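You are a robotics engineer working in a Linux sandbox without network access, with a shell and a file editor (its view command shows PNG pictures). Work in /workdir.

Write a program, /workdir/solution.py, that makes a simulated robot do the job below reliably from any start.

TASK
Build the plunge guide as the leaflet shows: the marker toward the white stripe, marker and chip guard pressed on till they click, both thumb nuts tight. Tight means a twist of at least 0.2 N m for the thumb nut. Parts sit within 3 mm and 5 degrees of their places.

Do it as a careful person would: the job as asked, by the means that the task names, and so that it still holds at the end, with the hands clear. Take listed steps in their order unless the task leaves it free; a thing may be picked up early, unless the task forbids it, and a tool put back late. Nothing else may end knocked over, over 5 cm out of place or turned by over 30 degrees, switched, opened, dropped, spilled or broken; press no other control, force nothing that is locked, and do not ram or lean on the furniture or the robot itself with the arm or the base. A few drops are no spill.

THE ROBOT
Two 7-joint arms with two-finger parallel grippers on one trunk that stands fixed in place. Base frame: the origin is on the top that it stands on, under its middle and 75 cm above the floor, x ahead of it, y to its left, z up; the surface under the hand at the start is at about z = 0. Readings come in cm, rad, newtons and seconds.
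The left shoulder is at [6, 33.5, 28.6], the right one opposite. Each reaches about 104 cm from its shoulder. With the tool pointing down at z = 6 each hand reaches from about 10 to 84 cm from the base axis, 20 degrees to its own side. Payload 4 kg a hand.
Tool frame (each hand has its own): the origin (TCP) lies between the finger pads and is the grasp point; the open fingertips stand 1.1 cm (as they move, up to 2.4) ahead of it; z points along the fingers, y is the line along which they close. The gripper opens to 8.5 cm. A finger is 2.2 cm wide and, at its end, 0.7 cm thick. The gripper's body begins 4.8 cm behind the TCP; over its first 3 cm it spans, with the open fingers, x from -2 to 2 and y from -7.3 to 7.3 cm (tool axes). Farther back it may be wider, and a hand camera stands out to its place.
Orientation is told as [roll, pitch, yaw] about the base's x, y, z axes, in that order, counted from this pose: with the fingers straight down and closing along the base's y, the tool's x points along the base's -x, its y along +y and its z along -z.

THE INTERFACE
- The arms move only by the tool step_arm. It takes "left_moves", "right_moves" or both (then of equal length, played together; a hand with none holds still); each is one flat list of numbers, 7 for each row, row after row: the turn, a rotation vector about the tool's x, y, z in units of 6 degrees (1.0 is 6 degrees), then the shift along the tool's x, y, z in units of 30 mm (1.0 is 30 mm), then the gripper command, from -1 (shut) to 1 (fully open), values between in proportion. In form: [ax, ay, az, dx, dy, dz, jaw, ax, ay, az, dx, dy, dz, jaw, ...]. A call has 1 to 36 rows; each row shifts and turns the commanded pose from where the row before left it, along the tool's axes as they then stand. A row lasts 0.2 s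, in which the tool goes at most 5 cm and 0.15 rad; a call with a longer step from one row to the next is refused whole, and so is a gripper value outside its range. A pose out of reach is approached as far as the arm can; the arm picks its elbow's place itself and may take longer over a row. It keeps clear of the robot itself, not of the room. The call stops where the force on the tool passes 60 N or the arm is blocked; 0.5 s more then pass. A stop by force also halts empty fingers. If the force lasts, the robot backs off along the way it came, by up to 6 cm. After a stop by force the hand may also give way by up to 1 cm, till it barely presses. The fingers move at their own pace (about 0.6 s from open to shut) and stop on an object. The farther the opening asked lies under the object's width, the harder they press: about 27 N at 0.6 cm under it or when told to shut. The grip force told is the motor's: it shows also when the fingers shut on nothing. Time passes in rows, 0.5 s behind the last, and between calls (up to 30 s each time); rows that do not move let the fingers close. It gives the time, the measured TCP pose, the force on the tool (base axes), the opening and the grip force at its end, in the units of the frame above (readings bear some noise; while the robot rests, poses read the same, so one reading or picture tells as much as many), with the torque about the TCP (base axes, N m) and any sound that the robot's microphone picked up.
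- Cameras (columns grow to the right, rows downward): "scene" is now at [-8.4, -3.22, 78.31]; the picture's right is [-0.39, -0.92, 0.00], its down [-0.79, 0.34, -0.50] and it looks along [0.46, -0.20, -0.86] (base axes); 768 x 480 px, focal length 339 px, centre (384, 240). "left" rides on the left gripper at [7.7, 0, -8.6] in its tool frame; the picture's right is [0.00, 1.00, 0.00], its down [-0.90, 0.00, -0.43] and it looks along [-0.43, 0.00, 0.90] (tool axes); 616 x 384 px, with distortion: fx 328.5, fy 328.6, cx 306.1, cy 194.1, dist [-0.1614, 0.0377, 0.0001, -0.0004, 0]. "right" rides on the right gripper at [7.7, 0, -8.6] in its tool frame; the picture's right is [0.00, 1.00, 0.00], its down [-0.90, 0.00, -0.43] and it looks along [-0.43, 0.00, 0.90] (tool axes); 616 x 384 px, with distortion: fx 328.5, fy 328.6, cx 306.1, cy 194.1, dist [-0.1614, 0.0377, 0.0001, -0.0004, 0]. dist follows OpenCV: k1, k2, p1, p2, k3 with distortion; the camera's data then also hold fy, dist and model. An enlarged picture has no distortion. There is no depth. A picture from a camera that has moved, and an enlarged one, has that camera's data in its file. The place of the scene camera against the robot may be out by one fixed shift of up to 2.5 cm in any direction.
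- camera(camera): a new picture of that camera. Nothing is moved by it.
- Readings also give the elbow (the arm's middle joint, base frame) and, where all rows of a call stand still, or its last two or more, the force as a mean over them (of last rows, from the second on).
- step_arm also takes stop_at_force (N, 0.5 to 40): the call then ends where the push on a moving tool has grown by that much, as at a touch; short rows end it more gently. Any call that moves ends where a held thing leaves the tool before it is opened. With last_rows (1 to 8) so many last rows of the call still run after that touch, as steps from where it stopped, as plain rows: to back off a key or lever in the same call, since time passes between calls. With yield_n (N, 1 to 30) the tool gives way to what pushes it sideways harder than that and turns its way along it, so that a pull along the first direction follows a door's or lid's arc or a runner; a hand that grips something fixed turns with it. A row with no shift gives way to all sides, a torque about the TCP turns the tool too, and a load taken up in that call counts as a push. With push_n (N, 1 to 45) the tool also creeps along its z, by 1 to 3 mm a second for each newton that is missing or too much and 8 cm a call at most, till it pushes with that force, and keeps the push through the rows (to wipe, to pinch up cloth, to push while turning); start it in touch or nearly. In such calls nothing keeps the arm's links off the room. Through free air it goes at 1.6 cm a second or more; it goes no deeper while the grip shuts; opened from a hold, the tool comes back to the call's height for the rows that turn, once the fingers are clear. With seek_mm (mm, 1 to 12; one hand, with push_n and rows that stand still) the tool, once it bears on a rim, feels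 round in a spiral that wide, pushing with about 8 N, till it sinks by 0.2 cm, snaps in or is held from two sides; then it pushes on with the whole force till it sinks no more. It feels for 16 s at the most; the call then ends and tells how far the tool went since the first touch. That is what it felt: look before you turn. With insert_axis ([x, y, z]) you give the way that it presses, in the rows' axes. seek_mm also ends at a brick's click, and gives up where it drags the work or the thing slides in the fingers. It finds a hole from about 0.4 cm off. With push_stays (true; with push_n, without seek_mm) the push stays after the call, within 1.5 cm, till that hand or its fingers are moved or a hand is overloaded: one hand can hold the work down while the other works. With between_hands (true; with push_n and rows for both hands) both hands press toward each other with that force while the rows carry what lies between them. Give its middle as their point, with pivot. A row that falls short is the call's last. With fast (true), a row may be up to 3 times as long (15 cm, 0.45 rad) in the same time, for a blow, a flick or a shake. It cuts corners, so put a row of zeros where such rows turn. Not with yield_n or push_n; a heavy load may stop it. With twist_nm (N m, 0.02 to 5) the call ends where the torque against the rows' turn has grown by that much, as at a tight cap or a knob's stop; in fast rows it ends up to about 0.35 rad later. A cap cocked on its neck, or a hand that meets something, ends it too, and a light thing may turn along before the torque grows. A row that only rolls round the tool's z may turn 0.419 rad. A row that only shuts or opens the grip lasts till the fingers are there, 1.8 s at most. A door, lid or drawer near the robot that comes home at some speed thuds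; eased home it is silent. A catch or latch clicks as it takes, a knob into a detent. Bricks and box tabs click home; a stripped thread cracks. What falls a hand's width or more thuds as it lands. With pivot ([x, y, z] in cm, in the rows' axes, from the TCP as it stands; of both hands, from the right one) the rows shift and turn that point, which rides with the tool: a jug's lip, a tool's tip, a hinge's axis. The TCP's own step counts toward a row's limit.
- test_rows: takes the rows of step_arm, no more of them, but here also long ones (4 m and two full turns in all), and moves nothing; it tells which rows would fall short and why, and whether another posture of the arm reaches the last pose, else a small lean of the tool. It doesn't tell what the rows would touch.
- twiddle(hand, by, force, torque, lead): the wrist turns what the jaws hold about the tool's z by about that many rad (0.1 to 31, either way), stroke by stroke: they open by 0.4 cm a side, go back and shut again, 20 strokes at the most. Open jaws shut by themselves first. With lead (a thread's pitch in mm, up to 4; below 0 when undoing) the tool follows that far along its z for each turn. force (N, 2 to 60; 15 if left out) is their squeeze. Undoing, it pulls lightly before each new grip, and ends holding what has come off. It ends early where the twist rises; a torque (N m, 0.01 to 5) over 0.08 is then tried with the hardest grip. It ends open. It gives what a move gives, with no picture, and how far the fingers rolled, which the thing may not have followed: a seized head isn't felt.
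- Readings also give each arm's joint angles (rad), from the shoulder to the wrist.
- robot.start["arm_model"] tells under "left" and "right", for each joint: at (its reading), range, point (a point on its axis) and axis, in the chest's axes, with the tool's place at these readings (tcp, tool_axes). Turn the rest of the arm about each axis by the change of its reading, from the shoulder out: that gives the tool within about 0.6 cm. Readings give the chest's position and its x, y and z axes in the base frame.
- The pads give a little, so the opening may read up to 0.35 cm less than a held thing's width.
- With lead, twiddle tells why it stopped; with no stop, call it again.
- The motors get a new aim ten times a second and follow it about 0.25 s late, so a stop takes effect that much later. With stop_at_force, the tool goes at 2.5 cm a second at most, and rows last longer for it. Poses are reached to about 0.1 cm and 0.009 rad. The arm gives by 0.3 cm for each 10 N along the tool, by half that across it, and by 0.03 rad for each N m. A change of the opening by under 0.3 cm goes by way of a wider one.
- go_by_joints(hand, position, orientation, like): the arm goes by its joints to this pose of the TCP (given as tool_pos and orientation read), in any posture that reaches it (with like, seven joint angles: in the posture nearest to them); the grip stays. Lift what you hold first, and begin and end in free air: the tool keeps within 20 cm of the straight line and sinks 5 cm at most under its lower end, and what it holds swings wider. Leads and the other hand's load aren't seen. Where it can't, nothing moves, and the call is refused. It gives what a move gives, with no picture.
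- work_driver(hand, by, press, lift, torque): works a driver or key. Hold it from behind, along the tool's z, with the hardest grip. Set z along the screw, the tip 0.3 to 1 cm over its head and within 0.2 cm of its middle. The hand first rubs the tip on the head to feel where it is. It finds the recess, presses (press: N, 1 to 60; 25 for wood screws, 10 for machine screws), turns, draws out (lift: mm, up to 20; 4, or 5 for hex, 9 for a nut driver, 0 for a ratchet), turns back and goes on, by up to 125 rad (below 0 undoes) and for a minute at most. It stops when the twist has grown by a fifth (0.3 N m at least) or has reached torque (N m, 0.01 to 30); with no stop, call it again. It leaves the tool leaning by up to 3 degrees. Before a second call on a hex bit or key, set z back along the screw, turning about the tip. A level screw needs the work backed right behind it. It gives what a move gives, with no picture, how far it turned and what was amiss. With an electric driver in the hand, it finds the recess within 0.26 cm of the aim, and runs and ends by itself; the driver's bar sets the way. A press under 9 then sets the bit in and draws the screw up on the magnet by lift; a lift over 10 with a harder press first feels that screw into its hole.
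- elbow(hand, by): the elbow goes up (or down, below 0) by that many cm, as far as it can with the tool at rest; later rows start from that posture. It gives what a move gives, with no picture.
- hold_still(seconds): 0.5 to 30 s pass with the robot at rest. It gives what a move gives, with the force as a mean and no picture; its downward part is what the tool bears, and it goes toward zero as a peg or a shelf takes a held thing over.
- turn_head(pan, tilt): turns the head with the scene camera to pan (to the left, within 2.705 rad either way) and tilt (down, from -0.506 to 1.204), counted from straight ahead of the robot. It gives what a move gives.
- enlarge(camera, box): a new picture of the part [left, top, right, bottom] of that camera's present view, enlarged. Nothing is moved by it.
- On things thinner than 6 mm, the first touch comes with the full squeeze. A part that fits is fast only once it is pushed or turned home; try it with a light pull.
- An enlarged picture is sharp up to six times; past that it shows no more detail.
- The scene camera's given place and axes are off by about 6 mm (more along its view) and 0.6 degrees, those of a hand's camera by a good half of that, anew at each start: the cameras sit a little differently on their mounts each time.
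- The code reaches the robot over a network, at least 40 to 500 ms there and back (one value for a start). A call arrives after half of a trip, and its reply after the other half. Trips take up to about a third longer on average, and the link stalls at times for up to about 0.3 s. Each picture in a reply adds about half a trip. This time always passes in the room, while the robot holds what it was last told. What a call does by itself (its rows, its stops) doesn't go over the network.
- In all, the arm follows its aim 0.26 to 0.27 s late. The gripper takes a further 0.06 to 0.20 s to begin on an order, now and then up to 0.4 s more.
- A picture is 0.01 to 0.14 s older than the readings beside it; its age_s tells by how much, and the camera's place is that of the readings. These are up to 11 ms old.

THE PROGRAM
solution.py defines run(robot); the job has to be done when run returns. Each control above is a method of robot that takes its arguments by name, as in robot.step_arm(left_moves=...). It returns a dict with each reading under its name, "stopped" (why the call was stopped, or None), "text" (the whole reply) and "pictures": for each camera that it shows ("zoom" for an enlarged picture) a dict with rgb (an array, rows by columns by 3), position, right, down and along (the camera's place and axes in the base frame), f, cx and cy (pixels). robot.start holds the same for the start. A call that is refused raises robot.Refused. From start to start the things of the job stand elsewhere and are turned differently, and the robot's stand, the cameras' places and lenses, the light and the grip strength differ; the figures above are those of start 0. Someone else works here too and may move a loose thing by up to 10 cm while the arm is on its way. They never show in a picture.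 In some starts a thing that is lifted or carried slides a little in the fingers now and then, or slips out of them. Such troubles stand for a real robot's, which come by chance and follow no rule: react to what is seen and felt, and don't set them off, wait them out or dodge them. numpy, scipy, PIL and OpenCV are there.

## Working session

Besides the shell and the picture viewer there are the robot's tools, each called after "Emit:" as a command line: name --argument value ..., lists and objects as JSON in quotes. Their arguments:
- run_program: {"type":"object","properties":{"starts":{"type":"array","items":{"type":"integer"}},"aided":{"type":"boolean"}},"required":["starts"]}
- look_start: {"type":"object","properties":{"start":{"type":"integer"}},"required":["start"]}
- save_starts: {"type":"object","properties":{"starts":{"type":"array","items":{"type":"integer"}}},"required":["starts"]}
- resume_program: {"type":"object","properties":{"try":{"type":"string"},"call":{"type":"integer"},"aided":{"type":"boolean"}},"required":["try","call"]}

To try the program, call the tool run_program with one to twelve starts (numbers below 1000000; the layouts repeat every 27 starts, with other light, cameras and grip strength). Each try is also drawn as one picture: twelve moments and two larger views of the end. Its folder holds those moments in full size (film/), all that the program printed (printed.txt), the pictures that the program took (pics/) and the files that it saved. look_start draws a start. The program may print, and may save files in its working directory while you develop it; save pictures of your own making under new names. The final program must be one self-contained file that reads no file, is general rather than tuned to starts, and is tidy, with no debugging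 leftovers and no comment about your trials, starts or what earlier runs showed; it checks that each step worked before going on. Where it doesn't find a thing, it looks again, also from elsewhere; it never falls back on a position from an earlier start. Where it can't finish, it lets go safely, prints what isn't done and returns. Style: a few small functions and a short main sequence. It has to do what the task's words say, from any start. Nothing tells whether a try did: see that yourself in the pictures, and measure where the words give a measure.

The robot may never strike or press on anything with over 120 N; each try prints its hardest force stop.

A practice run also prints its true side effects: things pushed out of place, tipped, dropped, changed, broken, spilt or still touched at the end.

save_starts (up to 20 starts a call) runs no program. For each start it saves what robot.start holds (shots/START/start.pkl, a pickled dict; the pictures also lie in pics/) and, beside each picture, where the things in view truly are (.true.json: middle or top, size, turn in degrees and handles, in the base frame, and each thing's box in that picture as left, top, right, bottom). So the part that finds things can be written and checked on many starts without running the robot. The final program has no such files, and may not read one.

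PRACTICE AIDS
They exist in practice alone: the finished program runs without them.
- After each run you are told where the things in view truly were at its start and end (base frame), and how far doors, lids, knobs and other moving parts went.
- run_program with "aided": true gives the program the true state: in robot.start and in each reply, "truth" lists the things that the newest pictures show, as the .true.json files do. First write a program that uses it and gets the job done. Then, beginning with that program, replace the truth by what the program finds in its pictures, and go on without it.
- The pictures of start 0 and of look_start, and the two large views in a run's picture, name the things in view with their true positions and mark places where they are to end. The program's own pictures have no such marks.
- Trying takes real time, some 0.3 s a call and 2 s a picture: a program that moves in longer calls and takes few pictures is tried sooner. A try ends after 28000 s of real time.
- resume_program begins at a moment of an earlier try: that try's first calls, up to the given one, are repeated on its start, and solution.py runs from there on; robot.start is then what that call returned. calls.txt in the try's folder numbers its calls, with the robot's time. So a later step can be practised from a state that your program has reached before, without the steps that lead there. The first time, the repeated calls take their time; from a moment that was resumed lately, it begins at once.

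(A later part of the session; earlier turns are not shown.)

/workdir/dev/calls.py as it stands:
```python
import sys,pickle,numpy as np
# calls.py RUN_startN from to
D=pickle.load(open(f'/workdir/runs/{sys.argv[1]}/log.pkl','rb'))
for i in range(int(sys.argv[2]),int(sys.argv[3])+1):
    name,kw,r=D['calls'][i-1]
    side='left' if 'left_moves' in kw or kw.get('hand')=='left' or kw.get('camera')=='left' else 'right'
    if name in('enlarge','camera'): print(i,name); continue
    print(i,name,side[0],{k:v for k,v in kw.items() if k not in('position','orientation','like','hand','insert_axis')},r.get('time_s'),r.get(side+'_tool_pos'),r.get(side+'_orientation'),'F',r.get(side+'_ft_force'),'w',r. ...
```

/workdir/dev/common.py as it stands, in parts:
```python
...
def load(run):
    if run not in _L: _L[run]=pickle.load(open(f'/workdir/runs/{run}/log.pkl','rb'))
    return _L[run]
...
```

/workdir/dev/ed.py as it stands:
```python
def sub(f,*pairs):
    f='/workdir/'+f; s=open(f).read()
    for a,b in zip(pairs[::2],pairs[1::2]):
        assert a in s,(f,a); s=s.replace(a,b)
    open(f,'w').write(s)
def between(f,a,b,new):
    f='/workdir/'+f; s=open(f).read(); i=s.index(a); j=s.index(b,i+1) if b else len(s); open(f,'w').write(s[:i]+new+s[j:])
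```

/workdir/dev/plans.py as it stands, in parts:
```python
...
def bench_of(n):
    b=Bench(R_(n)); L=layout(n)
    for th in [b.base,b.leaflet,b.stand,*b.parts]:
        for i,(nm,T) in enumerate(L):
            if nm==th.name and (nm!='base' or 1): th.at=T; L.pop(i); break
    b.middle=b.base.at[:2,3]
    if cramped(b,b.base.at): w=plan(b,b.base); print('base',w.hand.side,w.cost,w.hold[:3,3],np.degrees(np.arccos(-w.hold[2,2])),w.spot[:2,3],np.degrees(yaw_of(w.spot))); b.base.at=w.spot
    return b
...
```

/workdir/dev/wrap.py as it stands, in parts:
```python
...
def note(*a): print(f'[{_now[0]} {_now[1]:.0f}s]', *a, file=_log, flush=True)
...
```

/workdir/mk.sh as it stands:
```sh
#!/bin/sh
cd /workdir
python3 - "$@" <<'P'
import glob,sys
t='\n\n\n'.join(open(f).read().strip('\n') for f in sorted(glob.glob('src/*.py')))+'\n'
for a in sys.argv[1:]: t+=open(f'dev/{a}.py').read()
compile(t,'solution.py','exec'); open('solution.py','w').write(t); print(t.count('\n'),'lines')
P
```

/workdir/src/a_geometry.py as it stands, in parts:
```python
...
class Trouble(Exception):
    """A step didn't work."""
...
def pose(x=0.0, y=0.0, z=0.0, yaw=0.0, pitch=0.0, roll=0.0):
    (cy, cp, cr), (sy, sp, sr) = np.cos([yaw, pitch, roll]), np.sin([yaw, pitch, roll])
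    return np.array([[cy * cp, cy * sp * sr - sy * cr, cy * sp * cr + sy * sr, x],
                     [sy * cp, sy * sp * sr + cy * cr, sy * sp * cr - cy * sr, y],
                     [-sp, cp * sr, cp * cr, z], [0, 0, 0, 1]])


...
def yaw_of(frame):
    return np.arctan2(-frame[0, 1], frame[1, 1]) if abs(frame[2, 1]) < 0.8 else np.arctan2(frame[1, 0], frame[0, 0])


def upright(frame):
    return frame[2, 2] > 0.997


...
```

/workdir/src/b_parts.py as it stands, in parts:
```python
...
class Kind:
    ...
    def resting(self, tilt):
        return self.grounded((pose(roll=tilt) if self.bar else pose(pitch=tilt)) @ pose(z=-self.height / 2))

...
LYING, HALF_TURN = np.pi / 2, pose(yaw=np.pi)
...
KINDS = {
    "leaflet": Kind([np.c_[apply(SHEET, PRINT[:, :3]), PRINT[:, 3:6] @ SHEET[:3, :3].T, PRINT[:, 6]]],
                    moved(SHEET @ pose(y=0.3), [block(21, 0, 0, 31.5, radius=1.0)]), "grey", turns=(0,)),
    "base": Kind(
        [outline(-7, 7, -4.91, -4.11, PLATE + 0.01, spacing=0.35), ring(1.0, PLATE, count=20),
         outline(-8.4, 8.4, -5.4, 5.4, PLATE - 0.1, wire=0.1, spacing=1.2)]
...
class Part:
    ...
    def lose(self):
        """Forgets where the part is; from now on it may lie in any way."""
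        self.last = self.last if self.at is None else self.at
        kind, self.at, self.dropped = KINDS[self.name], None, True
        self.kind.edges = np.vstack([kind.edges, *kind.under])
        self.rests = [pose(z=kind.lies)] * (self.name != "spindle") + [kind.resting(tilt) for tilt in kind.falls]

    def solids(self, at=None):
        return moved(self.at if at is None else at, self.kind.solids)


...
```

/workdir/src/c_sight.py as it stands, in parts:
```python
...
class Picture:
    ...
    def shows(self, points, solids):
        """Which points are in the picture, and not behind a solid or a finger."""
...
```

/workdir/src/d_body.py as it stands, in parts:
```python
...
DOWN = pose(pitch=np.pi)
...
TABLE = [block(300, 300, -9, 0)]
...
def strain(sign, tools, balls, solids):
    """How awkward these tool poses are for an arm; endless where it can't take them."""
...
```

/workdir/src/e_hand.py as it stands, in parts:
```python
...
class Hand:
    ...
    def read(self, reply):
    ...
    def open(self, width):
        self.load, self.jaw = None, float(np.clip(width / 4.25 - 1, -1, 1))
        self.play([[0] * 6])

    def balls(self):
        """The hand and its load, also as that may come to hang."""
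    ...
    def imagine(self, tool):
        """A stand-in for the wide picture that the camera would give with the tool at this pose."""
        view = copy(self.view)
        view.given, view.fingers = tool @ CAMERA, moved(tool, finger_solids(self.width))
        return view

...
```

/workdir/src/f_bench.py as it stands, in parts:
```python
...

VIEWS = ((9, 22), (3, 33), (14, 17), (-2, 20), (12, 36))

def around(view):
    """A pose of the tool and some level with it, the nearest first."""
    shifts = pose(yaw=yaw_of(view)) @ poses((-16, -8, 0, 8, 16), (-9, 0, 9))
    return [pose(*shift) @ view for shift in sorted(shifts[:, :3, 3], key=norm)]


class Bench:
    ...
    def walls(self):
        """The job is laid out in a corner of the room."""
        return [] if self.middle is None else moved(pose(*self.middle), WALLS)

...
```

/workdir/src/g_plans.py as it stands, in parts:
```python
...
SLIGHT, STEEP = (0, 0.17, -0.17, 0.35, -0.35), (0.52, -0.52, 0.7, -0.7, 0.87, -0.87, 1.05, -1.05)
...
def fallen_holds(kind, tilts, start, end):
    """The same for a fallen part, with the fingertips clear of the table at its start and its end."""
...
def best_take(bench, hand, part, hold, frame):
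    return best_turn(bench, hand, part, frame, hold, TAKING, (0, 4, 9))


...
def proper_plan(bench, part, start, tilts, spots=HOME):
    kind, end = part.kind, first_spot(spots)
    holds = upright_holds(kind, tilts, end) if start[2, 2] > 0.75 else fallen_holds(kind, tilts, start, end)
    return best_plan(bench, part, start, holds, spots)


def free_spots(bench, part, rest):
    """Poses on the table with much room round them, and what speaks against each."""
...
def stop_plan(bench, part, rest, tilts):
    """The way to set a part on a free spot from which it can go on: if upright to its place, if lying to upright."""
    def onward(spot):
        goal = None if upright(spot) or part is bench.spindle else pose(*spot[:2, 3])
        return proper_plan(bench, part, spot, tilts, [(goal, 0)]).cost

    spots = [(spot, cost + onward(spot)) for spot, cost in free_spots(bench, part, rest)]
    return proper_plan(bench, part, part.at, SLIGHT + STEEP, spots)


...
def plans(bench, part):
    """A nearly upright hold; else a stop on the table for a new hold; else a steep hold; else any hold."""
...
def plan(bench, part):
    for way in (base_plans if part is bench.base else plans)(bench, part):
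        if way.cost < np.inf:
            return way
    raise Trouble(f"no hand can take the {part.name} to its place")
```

Emit:
run_program --starts '[13,15,20,5]' --aided true

```text
start 13: the program ran to its end; ended at 3077 s after 1513 calls; force stops 0; side effects: none; picture: runs/030_start13/film.png
truly, at the start (base frame, cm): plunge guide base middle [24.2, 10.8, 8.6], turned -87.0 degrees; drill bush middle [14.2, 16.5, 1.4], turned -75.0 degrees; green spring middle [25.7, 23.2, 2.8], turned -76.0 degrees; green spring middle [14.4, 29.2, 2.8], turned -54.0 degrees; guide carriage middle [13.0, -7.8, 1.5], turned -95.0 degrees; flanged bearing middle [19.5, 43.0, 1.2], turned -117.0 degrees; drill spindle middle [28.4, 36.6, 7.8], turned -89.0 degrees; guide bridge middle [17.2, -20.1, 1.6], turned 11.0 degrees; chip guard middle [29.6, 29.3, 1.7], turned -86.0 degrees; tracking marker middle [25.1, -27.8, 1.7], turned -121.0 degrees; thumb nut middle [24.2, -2.0, 0.9], turned -72.0 degrees; thumb nut middle [28.1, -16.8, 0.9], turned -121.0 degrees; leaflet middle [49.3, 11.1, 13.3], turned -74.0 degrees; spindle stand middle [28.4, 36.4, 3.0], turned -89.0 degrees; bridge rest middle [17.2, -20.1, 0.5], turned 9.0 degrees
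truly, at the end (base frame, cm): plunge guide base middle [24.2, 10.7, 8.6], turned -87.0 degrees; green spring middle [24.6, 5.2, 4.6], turned -60.0 degrees; green spring middle [23.9, 16.2, 4.6], turned -47.0 degrees; guide carriage middle [22.6, 10.6, 8.8], turned -87.0 degrees; flanged bearing middle [24.2, 10.7, 10.3], turned -131.0 degrees; drill spindle middle [24.2, 10.7, 9.7], turned -116.0 degrees; guide bridge middle [24.2, 10.8, 15.6], turned -87.0 degrees; chip guard middle [24.2, 10.7, 3.5], turned -72.0 degrees; tracking marker middle [20.2, 10.5, 10.2], turned -43.0 degrees; thumb nut middle [70.0, -33.0, 1.4], turned 71.0 degrees; thumb nut middle [28.1, -16.8, 0.9], turned -121.0 degrees
the chip guard slipped out; looking again
the carriage slipped out; looking again
the thumb nut slipped out; looking again
the thumb nut wasn't found; looking again
the thumb nut wasn't found; looking again
the thumb nut wasn't found; looking again
the thumb nut wasn't found; looking again
the thumb nut wasn't found; looking again
the thumb nut wasn't found; looking again
the thumb nut wasn't found; looking again
the thumb nut wasn't found; looking again
the thumb nut wasn't found; looking again
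the thumb nut wasn't found; looking again
the thumb nut wasn't found; looking again
the thumb nut wasn't found; looking again
the thumb nut wasn't found; looking again
the thumb nut can't be fitted; not done: thumb nut, thumb nut

start 15: the program ran to its end; ended at 2585 s after 924 calls; force stops 0; side effects: none; picture: runs/030_start15/film.png
truly, at the start (base frame, cm): plunge guide base middle [25.3, 10.6, 8.6], turned -89.0 degrees; drill bush middle [7.7, 13.9, 1.4], turned -65.0 degrees; green spring middle [27.0, 23.5, 2.8], turned -112.0 degrees; green spring middle [20.0, 23.4, 2.8], turned -9.0 degrees; guide carriage middle [12.8, -4.4, 1.5], turned -96.0 degrees; flanged bearing middle [16.8, 37.0, 1.2], turned -78.0 degrees; drill spindle middle [38.7, 38.8, 7.8], turned -54.0 degrees; guide bridge middle [24.4, -23.3, 1.6], turned -31.0 degrees; chip guard middle [24.4, 33.7, 1.7], turned -92.0 degrees; tracking marker middle [28.2, -33.1, 1.7], turned -106.0 degrees; thumb nut middle [21.8, -0.9, 0.9], turned -93.0 degrees; thumb nut middle [25.8, -11.2, 0.9], turned -66.0 degrees; leaflet middle [49.6, 9.4, 13.3], turned -73.0 degrees; spindle stand middle [38.8, 38.7, 3.0], turned -54.0 degrees; bridge rest middle [24.4, -23.3, 0.5], turned -33.0 degrees
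truly, at the end (base frame, cm): plunge guide base middle [25.3, 10.6, 8.6], turned -89.0 degrees; drill bush middle [25.3, 10.6, 1.8], turned -110.0 degrees; green spring middle [25.3, 16.1, 4.6], turned -91.0 degrees; green spring middle [25.4, 5.1, 4.6], turned -8.0 degrees; guide carriage middle [23.8, 10.6, 8.8], turned -89.0 degrees; flanged bearing middle [11.4, 35.5, 1.2], turned -139.0 degrees; drill spindle middle [38.7, 38.8, 7.8], turned -54.0 degrees; guide bridge middle [24.4, -23.3, 1.6], turned -31.0 degrees; chip guard middle [25.3, 10.6, 3.5], turned -122.0 degrees; tracking marker middle [21.4, 10.5, 10.2], turned -16.0 degrees; thumb nut middle [22.7, -0.1, 0.9], turned -93.0 degrees; thumb nut middle [25.8, -11.2, 0.9], turned -66.0 degrees
the carriage slipped out; looking again
the fingers missed the marker; looking again
the bearing slipped out; looking again
the fingers don't get down to the bearing; looking again
the bearing isn't where it was; looking again
the bearing isn't where it was; looking again
the fingers don't get down to the bearing; looking again
the fingers don't get down to the bearing; looking again
the fingers don't get down to the bearing; looking again
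the bearing isn't where it was; looking again
the fingers don't get down to the bearing; looking again
no hand can take the bearing to its place; looking again
no hand can take the bearing to its place; looking again
no hand can take the bearing to its place; looking again
no hand can take the bearing to its place; looking again
the bearing can't be fitted; not done: bearing, spindle, bridge, thumb nut, thumb nut

start 20: the program ran to its end; ended at 866 s after 577 calls; force stops 0; side effects: none; picture: runs/030_start20/film.png
truly, at the start (base frame, cm): plunge guide base middle [26.9, -10.1, 8.6], turned -84.0 degrees; drill bush middle [14.2, -0.6, 1.4], turned -122.0 degrees; green spring middle [19.7, 4.9, 2.8], turned -60.0 degrees; green spring middle [26.1, 12.1, 2.8], turned -41.0 degrees; guide carriage middle [9.3, -16.6, 1.5], turned -128.0 degrees; flanged bearing middle [9.2, 15.5, 1.2], turned -126.0 degrees; drill spindle middle [28.3, 22.7, 7.8], turned -101.0 degrees; guide bridge middle [19.9, -33.7, 1.6], turned 36.0 degrees; chip guard middle [16.3, 11.4, 1.7], turned -91.0 degrees; tracking marker middle [26.9, -51.8, 1.7], turned -58.0 degrees; thumb nut middle [31.1, -26.0, 0.9], turned -99.0 degrees; thumb nut middle [36.7, -35.7, 0.9], turned -112.0 degrees; leaflet middle [49.3, -6.2, 13.3], turned -103.0 degrees; spindle stand middle [28.3, 22.6, 3.0], turned -101.0 degrees; bridge rest middle [19.9, -33.7, 0.5], turned 34.0 degrees
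truly, at the end (base frame, cm): plunge guide base middle [26.9, -10.0, 8.6], turned -84.0 degrees; green spring middle [26.4, -4.6, 4.6], turned -83.0 degrees; green spring middle [27.5, -15.6, 4.6], turned -77.0 degrees; guide carriage middle [25.4, -10.2, 8.8], turned -84.0 degrees; flanged bearing middle [27.0, -10.0, 10.3], turned 95.0 degrees; drill spindle middle [27.0, -10.0, 9.7], turned -160.0 degrees; guide bridge middle [26.9, -10.0, 15.6], turned 96.0 degrees; chip guard middle [26.9, -10.0, 3.5], turned -115.0 degrees; tracking marker middle [23.0, -10.4, 10.2], turned -8.0 degrees; thumb nut middle [26.4, -4.6, 17.7], turned 1.0 degrees; thumb nut middle [27.5, -15.5, 17.7], turned 30.0 degrees
the carriage slipped out; looking again
the bearing slipped out; looking again
the bridge slipped out; looking again
the fingers don't get down to the bridge; looking again

start 5: the program ran to its end; ended at 1976 s after 848 calls; force stops 0; side effects: none; picture: runs/030_start5/film.png
truly, at the start (base frame, cm): plunge guide base middle [26.5, 18.1, 8.6], turned -80.0 degrees; drill bush middle [14.0, 26.7, 1.4], turned -80.0 degrees; green spring middle [30.8, 30.6, 2.8], turned -75.0 degrees; green spring middle [20.8, 33.1, 2.8], turned 8.0 degrees; guide carriage middle [16.0, -0.8, 1.5], turned -86.0 degrees; drill spindle middle [36.4, 43.8, 7.8], turned -85.0 degrees; guide bridge middle [25.9, -16.2, 1.6], turned -4.0 degrees; chip guard middle [26.5, 41.2, 1.7], turned -54.0 degrees; tracking marker middle [30.7, -10.6, 1.7], turned -119.0 degrees; thumb nut middle [30.8, 4.0, 0.9], turned -121.0 degrees; thumb nut middle [30.2, -4.7, 0.9], turned -101.0 degrees; leaflet middle [50.5, 14.9, 13.3], turned -103.0 degrees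; spindle stand middle [36.4, 43.7, 3.0], turned -85.0 degrees; bridge rest middle [25.9, -16.2, 0.5], turned -6.0 degrees
truly, at the end (base frame, cm): plunge guide base middle [26.5, 18.0, 8.6], turned -81.0 degrees; drill bush middle [26.5, 18.0, 1.8], turned 145.0 degrees; green spring middle [27.3, 12.6, 4.6], turned -64.0 degrees; green spring middle [25.5, 23.4, 4.6], turned -6.0 degrees; guide carriage middle [24.9, 17.8, 8.8], turned -80.0 degrees; flanged bearing middle [19.9, -0.3, 1.2], turned -82.0 degrees; drill spindle middle [36.4, 43.8, 7.8], turned -85.0 degrees; guide bridge middle [25.8, -16.2, 1.6], turned -4.0 degrees; chip guard middle [26.5, 18.0, 3.5], turned -120.0 degrees; tracking marker middle [22.5, 17.4, 10.2], turned -154.0 degrees; thumb nut middle [30.8, 4.0, 0.9], turned -121.0 degrees; thumb nut middle [30.2, -4.7, 0.9], turned -101.0 degrees
the drill bush slipped out; looking again
the drill bush slipped out; looking again
the drill bush slipped out; looking again
the drill bush slipped out; looking again
the drill bush slipped out; looking again
the spring slipped out; looking again
the carriage slipped out; looking again
the bearing slipped out; looking again
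the bearing slipped out; looking again
the bearing slipped out; looking again
the bearing can't be fitted; not done: bearing, spindle, bridge, thumb nut, thumb nut
```

```bash
cd /workdir && ls runs | tail -5 && python3 dev/story.py 030 13 15 5 | cut -c1-190 | head -230
```

```text
029_start8
030_start13
030_start15
030_start20
030_start5
== 030_start5
   81 DROP drill bush [36.3 -3.1 15.4]
   82 RELEASE the drill bush slipped out
      found #44 drill bush 0.80 [28.17 2.32 1.35] p90 true-off [ 0.11 -0.23 -0.05] tilt 90
   92 plan drill bush done left 50 cost 17.1 via [ 42. -14.297 0. ]
   113 plan drill bush done right 0 cost 4.4 via None
   128 RELEASE the drill bush slipped out
      found #67 drill bush 0.83 [ 46.75 -12.64 2.8 ] p180 true-off [-0.05 -0.14 0. ] tilt 180
   139 plan drill bush done left 130 cost 32.4 via [26.99 -1.287 1.35 ]
   152 > step_arm stopped in row 5 (left hand): the held thing left the tool
   152 RELEASE the drill bush slipped out
      found #81 drill bush 0.83 [ 47.27 -13.39 2.8 ] p180 true-off [-0.13 -0.09 0. ] tilt 180
   164 plan drill bush done right 140 cost 32.0 via [ 43.4 -14.297 1.35 ]
   184 plan drill bush done left 50 cost 24.2 via [ 42. -14.297 0. ]
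   197 > step_arm stopped in row 5 (left hand): the held thing left the tool
   197 RELEASE the drill bush slipped out
      found #108 drill bush 0.88 [ 34.18 -14.81 1.35] p90 true-off [-0.17 -0.1 0.05] tilt 90
   211 plan drill bush done right 90 cost 27.7 via [ 42.99 -13.308 1.35 ]
   222 RELEASE the drill bush slipped out
      found #126 drill bush 0.88 [ 34.36 -14.5 0.84] p72 true-off [-0.12 -0.02 -0.01] tilt 72
   234 plan drill bush done right 90 cost 31.2 via [ 42.99 -13.308 1.35 ]
   254 plan drill bush done left 40 cost 29.0 via [ 42. -14.297 0. ]
   269 REFUSED go_by_joints it found no way there; nothing moved
   270 SLID [ 0.07 -0.01 -0.03] [-0. -1.4 0.3]
   275 plan drill bush done right 0 cost 12.4 via None
   283 plan drill bush done left 0 cost 13.5 via None
   369 > go_by_joints stopped (right hand): the held thing left the tool
   369 RELEASE the spring slipped out
      found #190 spring 0.81 [18.79 27.34 1.12] p90 true-off [ 0.28 0.14 -0.08] tilt 90
   381 plan spring done left 40 cost 13.7 via [ 50. -14.297 0. ]
   403 plan spring done right 0 cost 3.7 via None
   477 DROP carriage [18.4 0.6 8.8]
   478 RELEASE the carriage slipped out
      found #227 carriage 0.82 [15.67 0.42 0. ] p0 true-off [ 0.02 -0.39 0. ] tilt 0 yaw -0.0
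   489 plan carriage done right 20 cost 7.3 via None
   552 DROP bearing [18.4 40.6 18.3]
   553 RELEASE the bearing slipped out
      found #252 bearing 1.00 [26.06 29.36 2.4 ] p180 true-off [-0.04 -0.24 0. ] tilt 180
   564 plan bearing done right 180 cost 2.5 via [20. -0.297 2.4 ]
   585 plan bearing done left 180 cost 2.5 via [20. -0.297 2.4 ]
   604 plan bearing done right 180 cost 2.5 via [20. -0.297 2.4 ]
   616 RELEASE the bearing slipped out
      found #336 bearing 0.99 [18.83 1.03 2.4 ] p180 true-off [-0.07 0.13 0. ] tilt 180
   651 plan bearing done left 180 cost 4.5 via [20. -0.297 2.4 ]
   669 plan bearing done right 180 cost 4.5 via [20. -0.297 2.4 ]
   688 plan bearing done left 180 cost 6.5 via [20. -0.297 2.4 ]
   700 RELEASE the bearing slipped out
      found #368 bearing 0.99 [19.9 -0.28 2.4 ] p180 true-off [-0. 0.02 0. ] tilt 180
   712 plan bearing done right 180 cost 6.5 via [20. -0.297 2.4 ]
   730 plan bearing done left 180 cost 8.5 via [20. -0.297 2.4 ]
   749 plan bearing done right 180 cost 8.5 via [20. -0.297 2.4 ]
   768 plan bearing done left 180 cost 10.5 via [20. -0.297 2.4 ]
   787 plan bearing done right 180 cost 10.5 via [20. -0.297 2.4 ]
   806 plan bearing done left 180 cost 12.5 via [20. -0.297 2.4 ]
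   825 plan bearing done right 180 cost 12.5 via [20. -0.297 2.4 ]
   844 RELEASE the bearing can't be fitted
   847 END real 2660
== 030_start13
   83 DROP chip guard [28.4 30.3 13.1]
   84 RELEASE the chip guard slipped out
      found #44 chip guard 0.96 [29.69 29.6 0. ] p0 true-off [-0.01 -0. 0. ] tilt 0
   94 plan chip guard done right 0 cost 4.0 via None
   194 DROP carriage [17.4 -3.5 9.1]
   195 RELEASE the carriage slipped out
      found #85 carriage 0.87 [20.2 -3.81 0.95] p7 true-off [-0.15 0.01 -0.11] tilt 8 yaw -0.1
   208 plan carriage done right 10 cost 5.1 via [ 38. -20.956 0. ]
      found #113 carriage 0.92 [ 37.91 -20.97 0. ] p0 true-off [-0.09 0.02 0. ] tilt 0 yaw -0.3
   236 plan carriage done right 0 cost 2.2 via None
   260 > step_arm the right tool went since the first touch: [-0.05, -0.22, -0.06] | stopped in row 5 (right hand): it sank and bears again, or is held f
   260 press right done 12 z 10.83
   378 DROP thumb nut [24.8 0.4 15.8]
   379 RELEASE the thumb nut slipped out
      found #175 thumb nut 0.49 [ -7.33 -15.13 0.72] p53 true-off [-36.15 1.67 0.36] tilt 0
   458 RELEASE the thumb nut wasn't found
      found #353 thumb nut 0.50 [-16.98 -14.48 1.35] p90 true-off [-45.23 3.21 0.45] tilt 0
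   542 RELEASE the thumb nut wasn't found
      found #424 thumb nut 0.47 [-7.2 -7.16 0.72] p53 true-off [-36.02 9.64 0.36] tilt 0
   622 RELEASE the thumb nut wasn't found
      found #637 thumb nut 0.52 [-12.7 -23.28 0.72] p53 true-off [-40.91 -7.2 0.36] tilt 0
   702 RELEASE the thumb nut wasn't found
      found #713 thumb nut 0.49 [-21.03 -9.69 1.35] p90 true-off [-49.33 7.99 0.45] tilt 0
   784 RELEASE the thumb nut wasn't found
      found #907 thumb nut 0.49 [-20.44 -26.4 0.72] p53 true-off [-47.88 -9.31 0.36] tilt 0
   868 RELEASE the thumb nut wasn't found
      found #987 thumb nut 0.55 [-21.76 -8. 1.35] p90 true-off [-49.66 7.92 0.45] tilt 0
   948 RELEASE the thumb nut wasn't found
      found #1161 thumb nut 0.50 [-20.51 -26.41 0.72] p53 true-off [-47.94 -9.33 0.36] tilt 0
   1028 RELEASE the thumb nut wasn't found
      found #1237 thumb nut 0.48 [-21.06 -9.68 1.35] p90 true-off [-49.37 7.99 0.45] tilt 0
   1109 RELEASE the thumb nut wasn't found
      found #1323 thumb nut 0.56 [-7.21 -7.7 0.72] p53 true-off [-36.03 9.1 0.36] tilt 0
   1190 RELEASE the thumb nut wasn't found
      found #1532 thumb nut 0.47 [-20.53 -26.35 0.72] p53 true-off [-47.97 -9.27 0.36] tilt 0
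   1267 RELEASE the thumb nut wasn't found
      found #1565 thumb nut 0.54 [-7.21 -7.6 0.72] p53 true-off [-36.03 9.21 0.36] tilt 0
   1347 RELEASE the thumb nut wasn't found
      found #1790 thumb nut 0.49 [-23.5 -26.8 0.72] p53 true-off [-52.19 -9.59 0.36] tilt 0
   1429 RELEASE the thumb nut wasn't found
      found #1831 thumb nut 0.51 [-17.29 50.46 0.72] p53 true-off [-45.91 67.76 0.36] tilt 0
   1512 RELEASE the thumb nut can't be fitted
   1513 END real 4656
== 030_start15
   152 DROP carriage [22.1 3.2 17.1]
   153 RELEASE the carriage slipped out
      found #86 carriage 0.93 [19.49 3.49 1.63] p18 true-off [ 0.11 0.11 -0.03] tilt 18 yaw -0.3
   181 plan carriage done right 20 cost 6.7 via [ 42. -21.094 0. ]
      found #111 carriage 0.86 [ 42.1 -21.25 0. ] p0 true-off [-0.04 0.02 0. ] tilt 0 yaw -0.2
   210 plan carriage done right 0 cost 2.2 via None
   248 RELEASE the fingers missed the marker
      found #124 marker 0.97 [ 20.95 -27.57 0. ] p0 true-off [-0.05 0.03 -0.02] tilt 0
   260 plan marker done left 0 cost 3.0 via None
   282 > step_arm the left tool went since the first touch: [-0.03, 0.04, -0.08] | heard: snap | stopped in row 5 (left hand): it sank and bears again, o
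   282 press left done 12 z 11.95
   300 DROP bearing [15.8 36.8 16.8]
   301 RELEASE the bearing slipped out
      found #294 bearing 0.91 [11.43 35.41 2.4 ] p180 true-off [ 0.03 -0.09 0. ] tilt 180
   375 plan bearing done left 130 cost 23.4 via [ 37.2 -15.094 1.6 ]
   377 REFUSED go_by_joints it found no way there; nothing moved
   381 RELEASE the fingers don't get down to the bearing
      found #352 bearing 0.62 [22.81 10.61 2.94] p72 true-off [ 10.27 -24.89 2.12] tilt 180
   410 plan bearing done right 40 cost 16.2 via [36. -9.094 0. ]
   416 plan bearing done right 75 cost 14.1 via [34.861 -9.094 1.14 ]
   422 RELEASE the bearing isn't where it was
      found #411 bearing 0.72 [22.81 10.37 2.94] p72 true-off [ 10.27 -25.14 2.12] tilt 180
   461 plan bearing done left 140 cost 28.4 via [ 34.8 -15.094 1.6 ]
   467 RELEASE the bearing isn't where it was
      found #594 bearing 0.93 [11.41 35.43 2.4 ] p180 true-off [ 0.01 -0.07 0. ] tilt 180
   538 plan bearing done left 130 cost 37.4 via [ 37.2 -15.094 1.6 ]
   540 REFUSED go_by_joints it found no way there; nothing moved
   544 RELEASE the fingers don't get down to the bearing
      found #755 bearing 0.92 [11.41 35.44 2.4 ] p180 true-off [ 0.01 -0.06 0. ] tilt 180
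   620 plan bearing done left 130 cost 41.8 via [ 37.2 -15.094 1.6 ]
   622 REFUSED go_by_joints it found no way there; nothing moved
   626 RELEASE the fingers don't get down to the bearing
      found #904 bearing 0.92 [11.42 35.42 2.4 ] p180 true-off [ 0.02 -0.08 0. ] tilt 180
   699 plan bearing done right 146 cost 15.6 via [36. -9.094 2.4 ]
   703 REFUSED go_by_joints it found no way there; nothing moved
   707 RELEASE the fingers don't get down to the bearing
      found #958 bearing 0.62 [22.7 18.09 2.94] p72 true-off [ 10.16 -17.43 2.12] tilt 180
   735 plan bearing done right 40 cost 27.6 via [36. -9.094 0. ]
   741 RELEASE the bearing isn't where it was
      found #1119 bearing 0.96 [11.37 35.45 2.4 ] p180 true-off [-0.03 -0.05 0. ] tilt 180
   814 plan bearing done right 146 cost 25.9 via [36. -9.094 2.4 ]
   817 REFUSED go_by_joints it found no way there; nothing moved
   821 RELEASE the fingers don't get down to the bearing
   896 RELEASE no hand can take the bearing to its place
   917 RELEASE the bearing can't be fitted
   919 END real 4168
```

```bash
cd /workdir && cat dev/fallen.py; cat > /tmp/b5.py <<'E'
exec(open('/workdir/dev/plans.py').read().split("if __name__")[0])
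b=bench_of(5)
for p in b.parts[:6]:
    b.base.kind.solids=b.base.kind.solids+p.solids(pose(*p.seat)); p.at=None; p.done=True
p=b.parts[6]; p.at=pose(20,-0.3); p.lose(); p.at=pose(20,-0.3)@p.kind.resting(np.pi)
rest=p.kind.resting(p.kind.falls[0])
t=time.time()
S=free_spots(b,p,rest)
for spot,c in S:
    on=proper_plan(b,p,spot,STEEP,[(pose(*spot[:2,3]),0)]).cost
    to=proper_plan(b,p,p.at,SLIGHT+STEEP,[(spot,0)]).cost
    print(spot[:2,3],round(np.degrees(yaw_of(spot))),round(c,1),round(on,1),round(to,1))
print(time.time()-t)
for h in fallen_holds(p.kind,SLIGHT+STEEP,p.at,S[0][0]):
    print(round(np.degrees(np.arccos(-(p.at@h)[2,2]))),round(np.degrees(np.arccos(-(S[0][0]@h)[2,2]))),[round(best_take(b,hand,p,h,p.at)[0],1) for hand in b.hands])
E
python3 /tmp/b5.py
```

```text
exec(open('/workdir/dev/common.py').read())
# fallen.py RUN name first count : examine_fallen on the stored enlarged pictures near the truth; candidates in wide ones
run,name,first,count=sys.argv[1],sys.argv[2],int(sys.argv[3]),int(sys.argv[4])
D=load(run); ims=[]; done=set(); th=Part(name); th.lose(); others=None
def truth(n,mid):
    tr=[x for x in D['pics'][n]['truth'] or [] if NM.get(x['name'],x['name'])==name]
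    return min(tr,key=lambda x:norm(x['centre']-mid)) if tr else None
midof=lambda T: apply(T,np.array((0,-1.6*(name=='carriage'),th.kind.height/2)))
for i,f in enumerate(D['fits']):
    n=f['pics'][0]
    if f['name']!=name or D['pics'][n]['call']<=first or n in done or len(ims)>=count: continue
    done.add(n); tr=truth(n,midof(f['T']))
    if not tr or norm((tr['centre']-midof(f['T']))[:2])>3: continue
    p=pic(run,n,f['mount']); others=f['solids'][:-len(th.kind.solids)]; mount=f['mount']
    class B: solids=lambda s,*a: others
    class Hd: look_at=lambda s,*a: p
    t=time.time(); T,sh=Bench.examine_fallen(B(),Hd(),th,f['guess'])
    print(i,D['pics'][n]['call'],f"{f['share']:.2f} -> {sh:.2f} tilt {np.degrees(np.arccos(min(T[2,2],1))):.0f}",(midof(T)-tr['centre']).round(2),tr['tilt'],round((np.degrees(yaw_of(T))-tr['yaw']+180)%360-180),f'{time.time()-t:.1f}s')
    ims.append(overlay(p,th.kind.edges,T,others+th.solids(T),label=f'{i} {sh:.2f}')); T0=tr['centre']
if ims: mont(ims[:6],'/tmp/a.png',3)
k=9
for n,l in enumerate(D['pics']):
    if l['call']>first and 'dist' in l['pic'] and k<6 and others:
        k+=1; p=pic(run,n); c=sorted(((s,f) for r in th.rests for s,f in candidates(p,th.kind,r,(pose(20),(52,52)),others)),key=lambda x:-x[0])
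        print('wide',n,[(round(float(s),2),round(float(norm((midof(f)-T0)[:2])),1)) for s,f in c[:5]])
[21.2  0.1] 180 0.5 inf inf
[20.  -0.7] -90 0.5 inf inf
[20.  -1.1] 90 0.5 inf inf
[18.8  0.1] 0 0.6 inf inf
[16.849  2.949] -135 0.8 inf inf
[17.151 -4.749] 45 0.8 inf inf
[16.849 -5.051] -135 0.8 10.6 inf
[15.151 -3.051] -45 0.9 inf inf
[16.849 -6.749] 135 1.0 inf inf
[15.151  3.251] 45 1.2 inf inf
[15.151  4.949] -45 1.5 10.3 inf
[ 41.151 -13.051] -45 1.5 9.9 inf
[ 41.151 -14.749] 45 1.6 inf 9.5
[ 42.849 -13.051] -135 1.6 9.2 inf
[46.8 -7.9] 0 1.6 inf inf
[ 42.849 -14.749] 135 1.7 inf 10.2
[48.  -6.7] -90 1.7 10.4 inf
[49.151 -1.051] -45 1.7 inf inf
[49.151 -2.749] 45 1.7 inf inf
[ 47.2 -11.9] 180 1.8 11.2 inf
[50.849 -3.051] -135 1.8 inf inf
[50.  -7.1] 90 1.8 inf 12.5
[ 49.151 -12.749] 45 1.9 inf 9.5
[50.   3.3] -90 2.0 inf inf
[ 50.849 -14.749] 135 2.1 inf 9.8
[50.849 -0.749] 135 2.3 inf inf
[16.849  5.251] 135 2.3 10.8 inf
[48.8  4.1] 0 2.5 inf inf
[20.  32.9] 90 2.6 inf inf
[26.849 35.251] 135 2.7 inf inf
[25.151 35.251] 45 2.7 inf 11.5
[20.  35.3] -90 2.7 inf inf
[21.2 36.1] 180 2.8 inf inf
[18.8 36.1] 0 2.8 inf inf
[26.849 36.949] -135 2.8 12.3 inf
[25.151 36.949] -45 2.8 inf inf
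[22.  -9.1] 90 2.8 inf inf
[51.2  4.1] 180 3.0 inf inf
[23.2 -7.9] 180 3.0 10.6 10.2
[21.151 -7.051] -45 3.1 10.8 inf
[16.   9.3] -90 3.1 inf inf
[24.  40.9] 90 3.1 inf inf
17.474979162216187
0 90 [np.float64(1.5), np.float64(1.5)]
0 90 [np.float64(1.5), np.float64(1.5)]
10 80 [np.float64(1.4), np.float64(1.4)]
10 100 [np.float64(1.4), np.float64(1.4)]
10 100 [np.float64(1.3), np.float64(1.3)]
10 80 [np.float64(1.3), np.float64(1.3)]
20 70 [np.float64(1.4), np.float64(1.4)]
20 110 [np.float64(1.4), np.float64(1.4)]
20 110 [np.float64(1.2), np.float64(1.2)]
20 70 [np.float64(1.2), np.float64(1.2)]
30 60 [np.float64(2.0), np.float64(2.0)]
30 120 [np.float64(2.0), np.float64(2.0)]
30 120 [np.float64(1.2), np.float64(1.2)]
30 60 [np.float64(1.2), np.float64(1.2)]
40 50 [inf, inf]
40 130 [inf, inf]
40 130 [np.float64(1.2), np.float64(1.2)]
40 50 [np.float64(1.2), np.float64(1.2)]
50 40 [inf, inf]
50 140 [inf, inf]
50 140 [np.float64(1.4), np.float64(1.2)]
50 40 [np.float64(1.4), np.float64(1.2)]
60 30 [inf, inf]
60 150 [inf, inf]
60 150 [inf, inf]
60 30 [inf, inf]
```

```bash
cd /workdir && grep -n -A14 "^\[375 " runs/030_start15/log.txt | cut -c1-220 | tail -15; python3 dev/calls.py 030_start15 377 381 | cut -c1-260; python3 dev/calls.py 030_start15 704 707 | cut -c1-260
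cat > /tmp/cov.py <<'E'
exec(open('/workdir/dev/plans.py').read().split("if __name__")[0])
b=bench_of(13); m=b.middle
xs=np.arange(76,-16,-6); ys=np.arange(66,-67,-6)
P=np.array([(x,y,1.) for x in xs for y in ys])
def cover(views):
    seen=np.zeros(len(P),int)
    for ahead,aside in views:
        for hand in b.hands:
            goal=pose(max(m[0]+ahead,24),m[1]+hand.sign*aside,42,np.pi,0.2)@DOWN
            solids=TABLE+b.walls()+b.solids()
            v=next((v for v in around(goal) if strain(hand.sign,[v],hand.balls(),solids)<=3),None)
            print(ahead,aside,hand.side,None if v is None else v[:3,3])
            if v is not None: seen+=hand.imagine(v).shows(P,b.solids())
    print('   ',*[f'{y:3d}' for y in ys])
    for x,r in zip(xs,seen.reshape(len(xs),-1)): print(f'{x:3d}',*[f'{c:3d}' if c else '  .' for c in r])
cover(VIEWS); cover(((30,40),(34,14)))
E
python3 /tmp/cov.py
```

```text
360:[375 761s] plan bearing done left 130 cost 23.4 via [ 37.2   -15.094   1.6  ] cpu 5.7
361-[377 795s] REFUSED go_by_joints it found no way there; nothing moved
362-[377 803s]   > step_arm left hand out of reach, approached as far as the arm can: row 12 (row 12: the arm would meet the robot's body; short by 1.8 cm and 0.122 rad)
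363-[378 803s]   fit#298 bearing l 0.98 at [11.39 35.56  2.4 ] p180 d [ 0.03 -0.01  0.  ] [0. 0. 0.] true-off [-0.01  0.06  0.  ] tilt 180
364-[379 803s]   fit#299 bearing l 0.96 at [11.39 35.56  2.4 ] p180 d [0.08 0.02 0.  ] [0. 0. 0.] true-off [-0.01  0.06  0.  ] tilt 180
365-[379 803s]   fit#300 bearing l 0.52 at [12.12 34.92  1.6 ] p90 d [ 0.   -0.07 -0.05] [-2.7  0.   0. ] true-off [0.07 0.43 0.4 ] tilt 180
366-[379 803s]   fit#301 bearing l 0.55 at [11.27 37.23  1.6 ] p90 d [0.   0.04 0.03] [-2.2  0.   0. ] true-off [0.52 0.72 0.4 ] tilt 180
367-[379 803s]   fit#302 bearing l 0.68 at [10.68 36.53  1.6 ] p90 d [ 0.   -0.05  0.07] [-1.1  0.   0. ] true-off [0.06 0.12 0.4 ] tilt 180
368-[380 808s]   > step_arm left hand out of reach, approached as far as the arm can: row 1 (row 1: the arm would meet the robot's body; short by 2.7 cm and 0.052 rad)
369-[381 809s]   > step_arm left hand out of reach, approached as far as the arm can: row 1 (row 1: the arm would meet the robot's body; short by 0.5 cm and 0.0 rad)
370-[381 809s] take left bearing TROUBLE the fingers don't get down to the bearing
371-[381 809s] RELEASE the fingers don't get down to the bearing
372-[390 821s]   fit#303 base l 0.90 at [25.38 10.49  0.  ] p0 d [-0.    0.03  0.  ] [0.  0.  0.4] true-off [ 0.08 -0.11  0.  ] tilt 0 yaw -0.2
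373-[391 821s]   fit#304 bearing l 0.38 at [25.82 11.1   9.1 ] p0 d [-0.01  0.    0.  ] [0. 0. 0.] true-off [ 14.42 -24.4    9.1 ] tilt 180
374-[392 821s]   fit#305 bearing r 0.29 at [25.82  9.97  9.1 ] p0 d [-0.   -0.01  0.  ] [0. 0. 0.] true-off [ 14.42 -25.53   9.1 ] tilt 180
377 step_arm l {'left_moves': 12} 803.3 [13.4, 36.81, 11.89] [-0.047, -0.815, -2.483] F [0.3, 0.8, 0.7] w 4.43 0.0 
378 enlarge
379 enlarge
380 step_arm l {'left_moves': 2} 807.8 [13.38, 36.74, 11.85] [-0.047, -0.813, -2.482] F [-0.1, 0.3, 0.2] w 4.43 0.1 
381 step_arm l {'left_moves': 19, 'stop_at_force': 6} 808.8 [13.41, 36.78, 11.86] [-0.047, -0.813, -2.482] F [-0.1, 0.4, 0.3] w 4.43 0.1 
704 enlarge
705 enlarge
706 step_arm r {'right_moves': 2} 1879.3 [14.35, 34.8, 12.57] [-0.009, -0.597, 3.014] F [0.7, -0.3, -0.8] w 4.4 0.1 
707 step_arm r {'right_moves': 17, 'stop_at_force': 6} 1880.3 [14.29, 34.82, 12.39] [-0.01, -0.597, 3.014] F [0.3, -0.2, -0.1] w 4.4 0.0 
9 22 left [33.2 32.8 42. ]
9 22 right [ 33.2 -11.2  42. ]
3 33 left [27.2 43.8 42. ]
3 33 right [ 27.2 -22.2  42. ]
14 17 left [38.2 27.8 42. ]
14 17 right [38.2 -6.2 42. ]
-2 20 left [24.  30.8 42. ]
-2 20 right [24.  -9.2 42. ]
12 36 left [36.2 46.8 42. ]
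12 36 right [ 36.2 -25.2  42. ]
     66  60  54  48  42  36  30  24  18  12   6   0  -6 -12 -18 -24 -30 -36 -42 -48 -54 -60 -66
 76   .   .   .   .   .   .   .   .   .   .   .   .   .   .   .   .   .   .   .   .   .   .   .
 70   .   .   .   .   .   .   .   .   .   .   .   .   .   .   .   .   .   .   .   .   .   .   .
 64   .   .   .   .   .   .   .   .   .   .   .   .   .   .   .   .   .   .   .   .   .   .   .
 58   2   2   2   2   2   1   1   1   .   .   .   .   1   2   2   2   2   2   2   2   2   2   1
 52   3   3   3   3   3   2   1   .   .   .   .   .   .   2   3   4   3   3   3   3   3   2   2
 46   5   5   5   5   5   5   2   .   .   .   .   .   .   3   8   6   5   5   5   5   5   3   2
 40   5   5   5   5   5   5   2   .   .   .  10  10  10   8   8   6   5   5   5   5   5   5   2
 34   5   5   5   6   8   8   9  10  10  10  10  10  10   8   8   6   5   5   5   5   5   5   3
 28   5   5   5   6   5   .   .  10   .   .   .  10  10   8   .   6   5   5   5   5   5   5   3
 22   5   5   5   6   8   8  10   8   .   .   .   8   8  10   .   8   6   5   5   5   5   5   3
 16   5   4   4   5   8   8  10   8   9   7   9   8   .   .   8   8   5   3   5   4   5   5   5
 10   2   3   4   8   8  10   9   7   7   6   7   6   9   9   8   5   5   3   3   4   4   4   5
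  4   2   3   4   7   5   .   .   7   6   4   5   .   6   8   8   8   .   .   1   2   3   4   4
 -2   1   3   5   5   4   3   3   5   4   5   2   .   5   6   9   7   5   .   1   2   .   2   4
 -8   2   3   5   4   6   4   1   4   3   4   1   1   4   5   7   6   4   1   .   1   3   .   1
-14   1   1   2   3   4   2   .   .   1   4   1   1   2   2   3   3   4   1   .   .   1   1   .
30 40 left [54.2 50.8 42. ]
30 40 right [ 54.2 -29.2  42. ]
34 14 left [58.2 24.8 42. ]
34 14 right [58.2 -3.2 42. ]
     66  60  54  48  42  36  30  24  18  12   6   0  -6 -12 -18 -24 -30 -36 -42 -48 -54 -60 -66
 76   2   2   2   2   3   3   3   3   4   4   4   4   3   3   3   3   2   2   2   2   2   1   1
 70   2   2   2   3   3   3   3   3   4   4   4   4   3   3   3   3   2   2   2   2   2   1   1
 64   2   2   2   3   3   3   3   3   3   3   4   4   3   3   3   3   2   2   2   2   2   1   1
 58   2   2   2   3   3   3   3   3   3   3   3   3   2   2   3   3   2   2   2   2   2   1   1
 52   2   2   2   3   3   3   3   3   2   2   2   2   1   2   2   2   3   2   2   2   2   1   1
 46   2   2   3   3   2   2   2   2   2   1   2   1   .   .   3   3   3   2   2   2   2   2   1
 40   2   2   2   1   2   1   1   2   1   .   4   3   4   3   3   2   3   2   2   2   2   2   1
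 34   2   1   2   2   3   3   3   3   3   4   4   3   2   3   3   2   2   2   2   2   1   2   1
 28   1   1   2   2   2   .   .   2   .   .   .   2   2   2   .   3   2   2   1   2   1   1   1
 22   1   2   2   3   2   .   3   1   .   .   .   3   3   3   .   3   2   2   1   1   1   1   1
 16   1   2   2   2   2   3   3   3   2   2   2   3   .   2   2   2   2   2   2   1   1   1   1
 10   1   2   1   1   1   2   2   1   1   .   .   .   1   2   1   1   1   1   2   1   1   .   1
  4   .   .   .   .   .   .   .   .   .   .   .   .   .   .   1   .   .   .   .   .   .   .   .
 -2   .   .   .   .   .   .   .   .   .   .   .   .   .   .   .   .   .   .   .   .   .   .   .
 -8   .   .   .   .   .   .   .   .   .   .   .   .   .   .   .   .   .   .   .   .   .   .   .
-14   .   .   .   .   .   .   .   .   .   .   .   .   .   .   .   .   .   .   .   .   .   .   .
```

```bash
cd /workdir && python3 - <<'E'
import sys; sys.path.insert(0,'dev')
from ed import *
sub('src/f_bench.py','VIEWS = ((9, 22), (3, 33), (14, 17), (-2, 20), (12, 36))','VIEWS = ((9, 22), (3, 33), (14, 17), (-2, 20), (12, 36), (32, 30))')
sub('src/g_plans.py',
'''    """The way to set a part on a free spot from which it can go on: if upright to its place, if lying to upright."""
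''','''    """The way to set a part on a free spot from which it can go on: if upright to its place, if lying to upright.

    For a part that is upside down, any spot is a step forward.
    """
''',
'''        return proper_plan(bench, part, spot, tilts, [(goal, 0)]).cost
''','''        return min(proper_plan(bench, part, spot, tilts, [(goal, 0)]).cost, 25 if part.at[2, 2] < -0.5 else np.inf)
''')
E
cat > dev/flip.py <<'E'


# practice only: mounts the carriage backwards once, drops the bearing, and ends after the bearing
_P = {name: 0 for name in KINDS}; _P["bearing"] = 1.0
_flipped = []; _bring2 = bring
def bring(bench, hand):
    if hand.load.name == "carriage" and not _flipped:
        _flipped.append(1); hand.held, hand.seen = hand.held @ HALF_TURN, hand.seen @ HALF_TURN; note('DROP flipped')
    return _bring2(bench, hand)
_install = install
def install(bench, part):
    if part.name == "spindle": raise Trouble("practice ends here")
    return _install(bench, part)
_advance = advance
def advance(bench, part):
    if time.time() - _t0 > 1300: raise RuntimeError("practice time is up")
    return _advance(bench, part)
E
cat > /tmp/b6.py <<'E'
exec(open('/workdir/dev/plans.py').read().split("if __name__")[0])
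for n in map(int,sys.argv[1:]):
  b=bench_of(n)
  for p in b.parts[:6]:
    b.base.kind.solids=b.base.kind.solids+p.solids(pose(*p.seat)); p.at=None; p.done=True
  p=b.parts[6]; xy=p.at[:2,3] if p.at is not None else (20,-0.3); p.at=pose(*xy); p.lose(); p.at=pose(*xy)@p.kind.resting(np.pi); out=[]
  for k in range(6):
    try: w=plan(b,p)
    except Trouble: out.append('NONE'); break
    if w.spot is None: out.append('home'); break
    p.at=w.spot; out.append(f'{w.hand.side[0]} ({p.at[0,3]:.0f},{p.at[1,3]:.0f}) tilt {np.degrees(np.arccos(np.clip(p.at[2,2],-1,1))):.0f} c{w.cost:.0f} >')
  print(n,*out,flush=True)
E
echo 5 2 7 10 13 15 20 24 | timeout 400 xargs -P 2 -n 4 python3 /tmp/b6.py; ./mk.sh wrap quick drop flip; awk 'length>120' src/*.py
```

```text
5 r (20,-5) tilt 90 c22 > l (42,-14) tilt 0 c13 > home
13 l (37,-17) tilt 90 c25 > r (34,-5) tilt 0 c13 > home
2 r (23,16) tilt 90 c20 > r (24,16) tilt 0 c13 > home
15 r (36,-17) tilt 90 c21 > l (36,-11) tilt 0 c12 > home
20 r (31,7) tilt 90 c20 > r (30,8) tilt 0 c13 > home
7 r (31,4) tilt 90 c20 > r (30,5) tilt 0 c12 > home
24 l (46,-16) tilt 90 c22 > r (48,-18) tilt 0 c13 > home
10 l (19,-16) tilt 90 c22 > l (20,-12) tilt 0 c13 > home
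1645 lines
```

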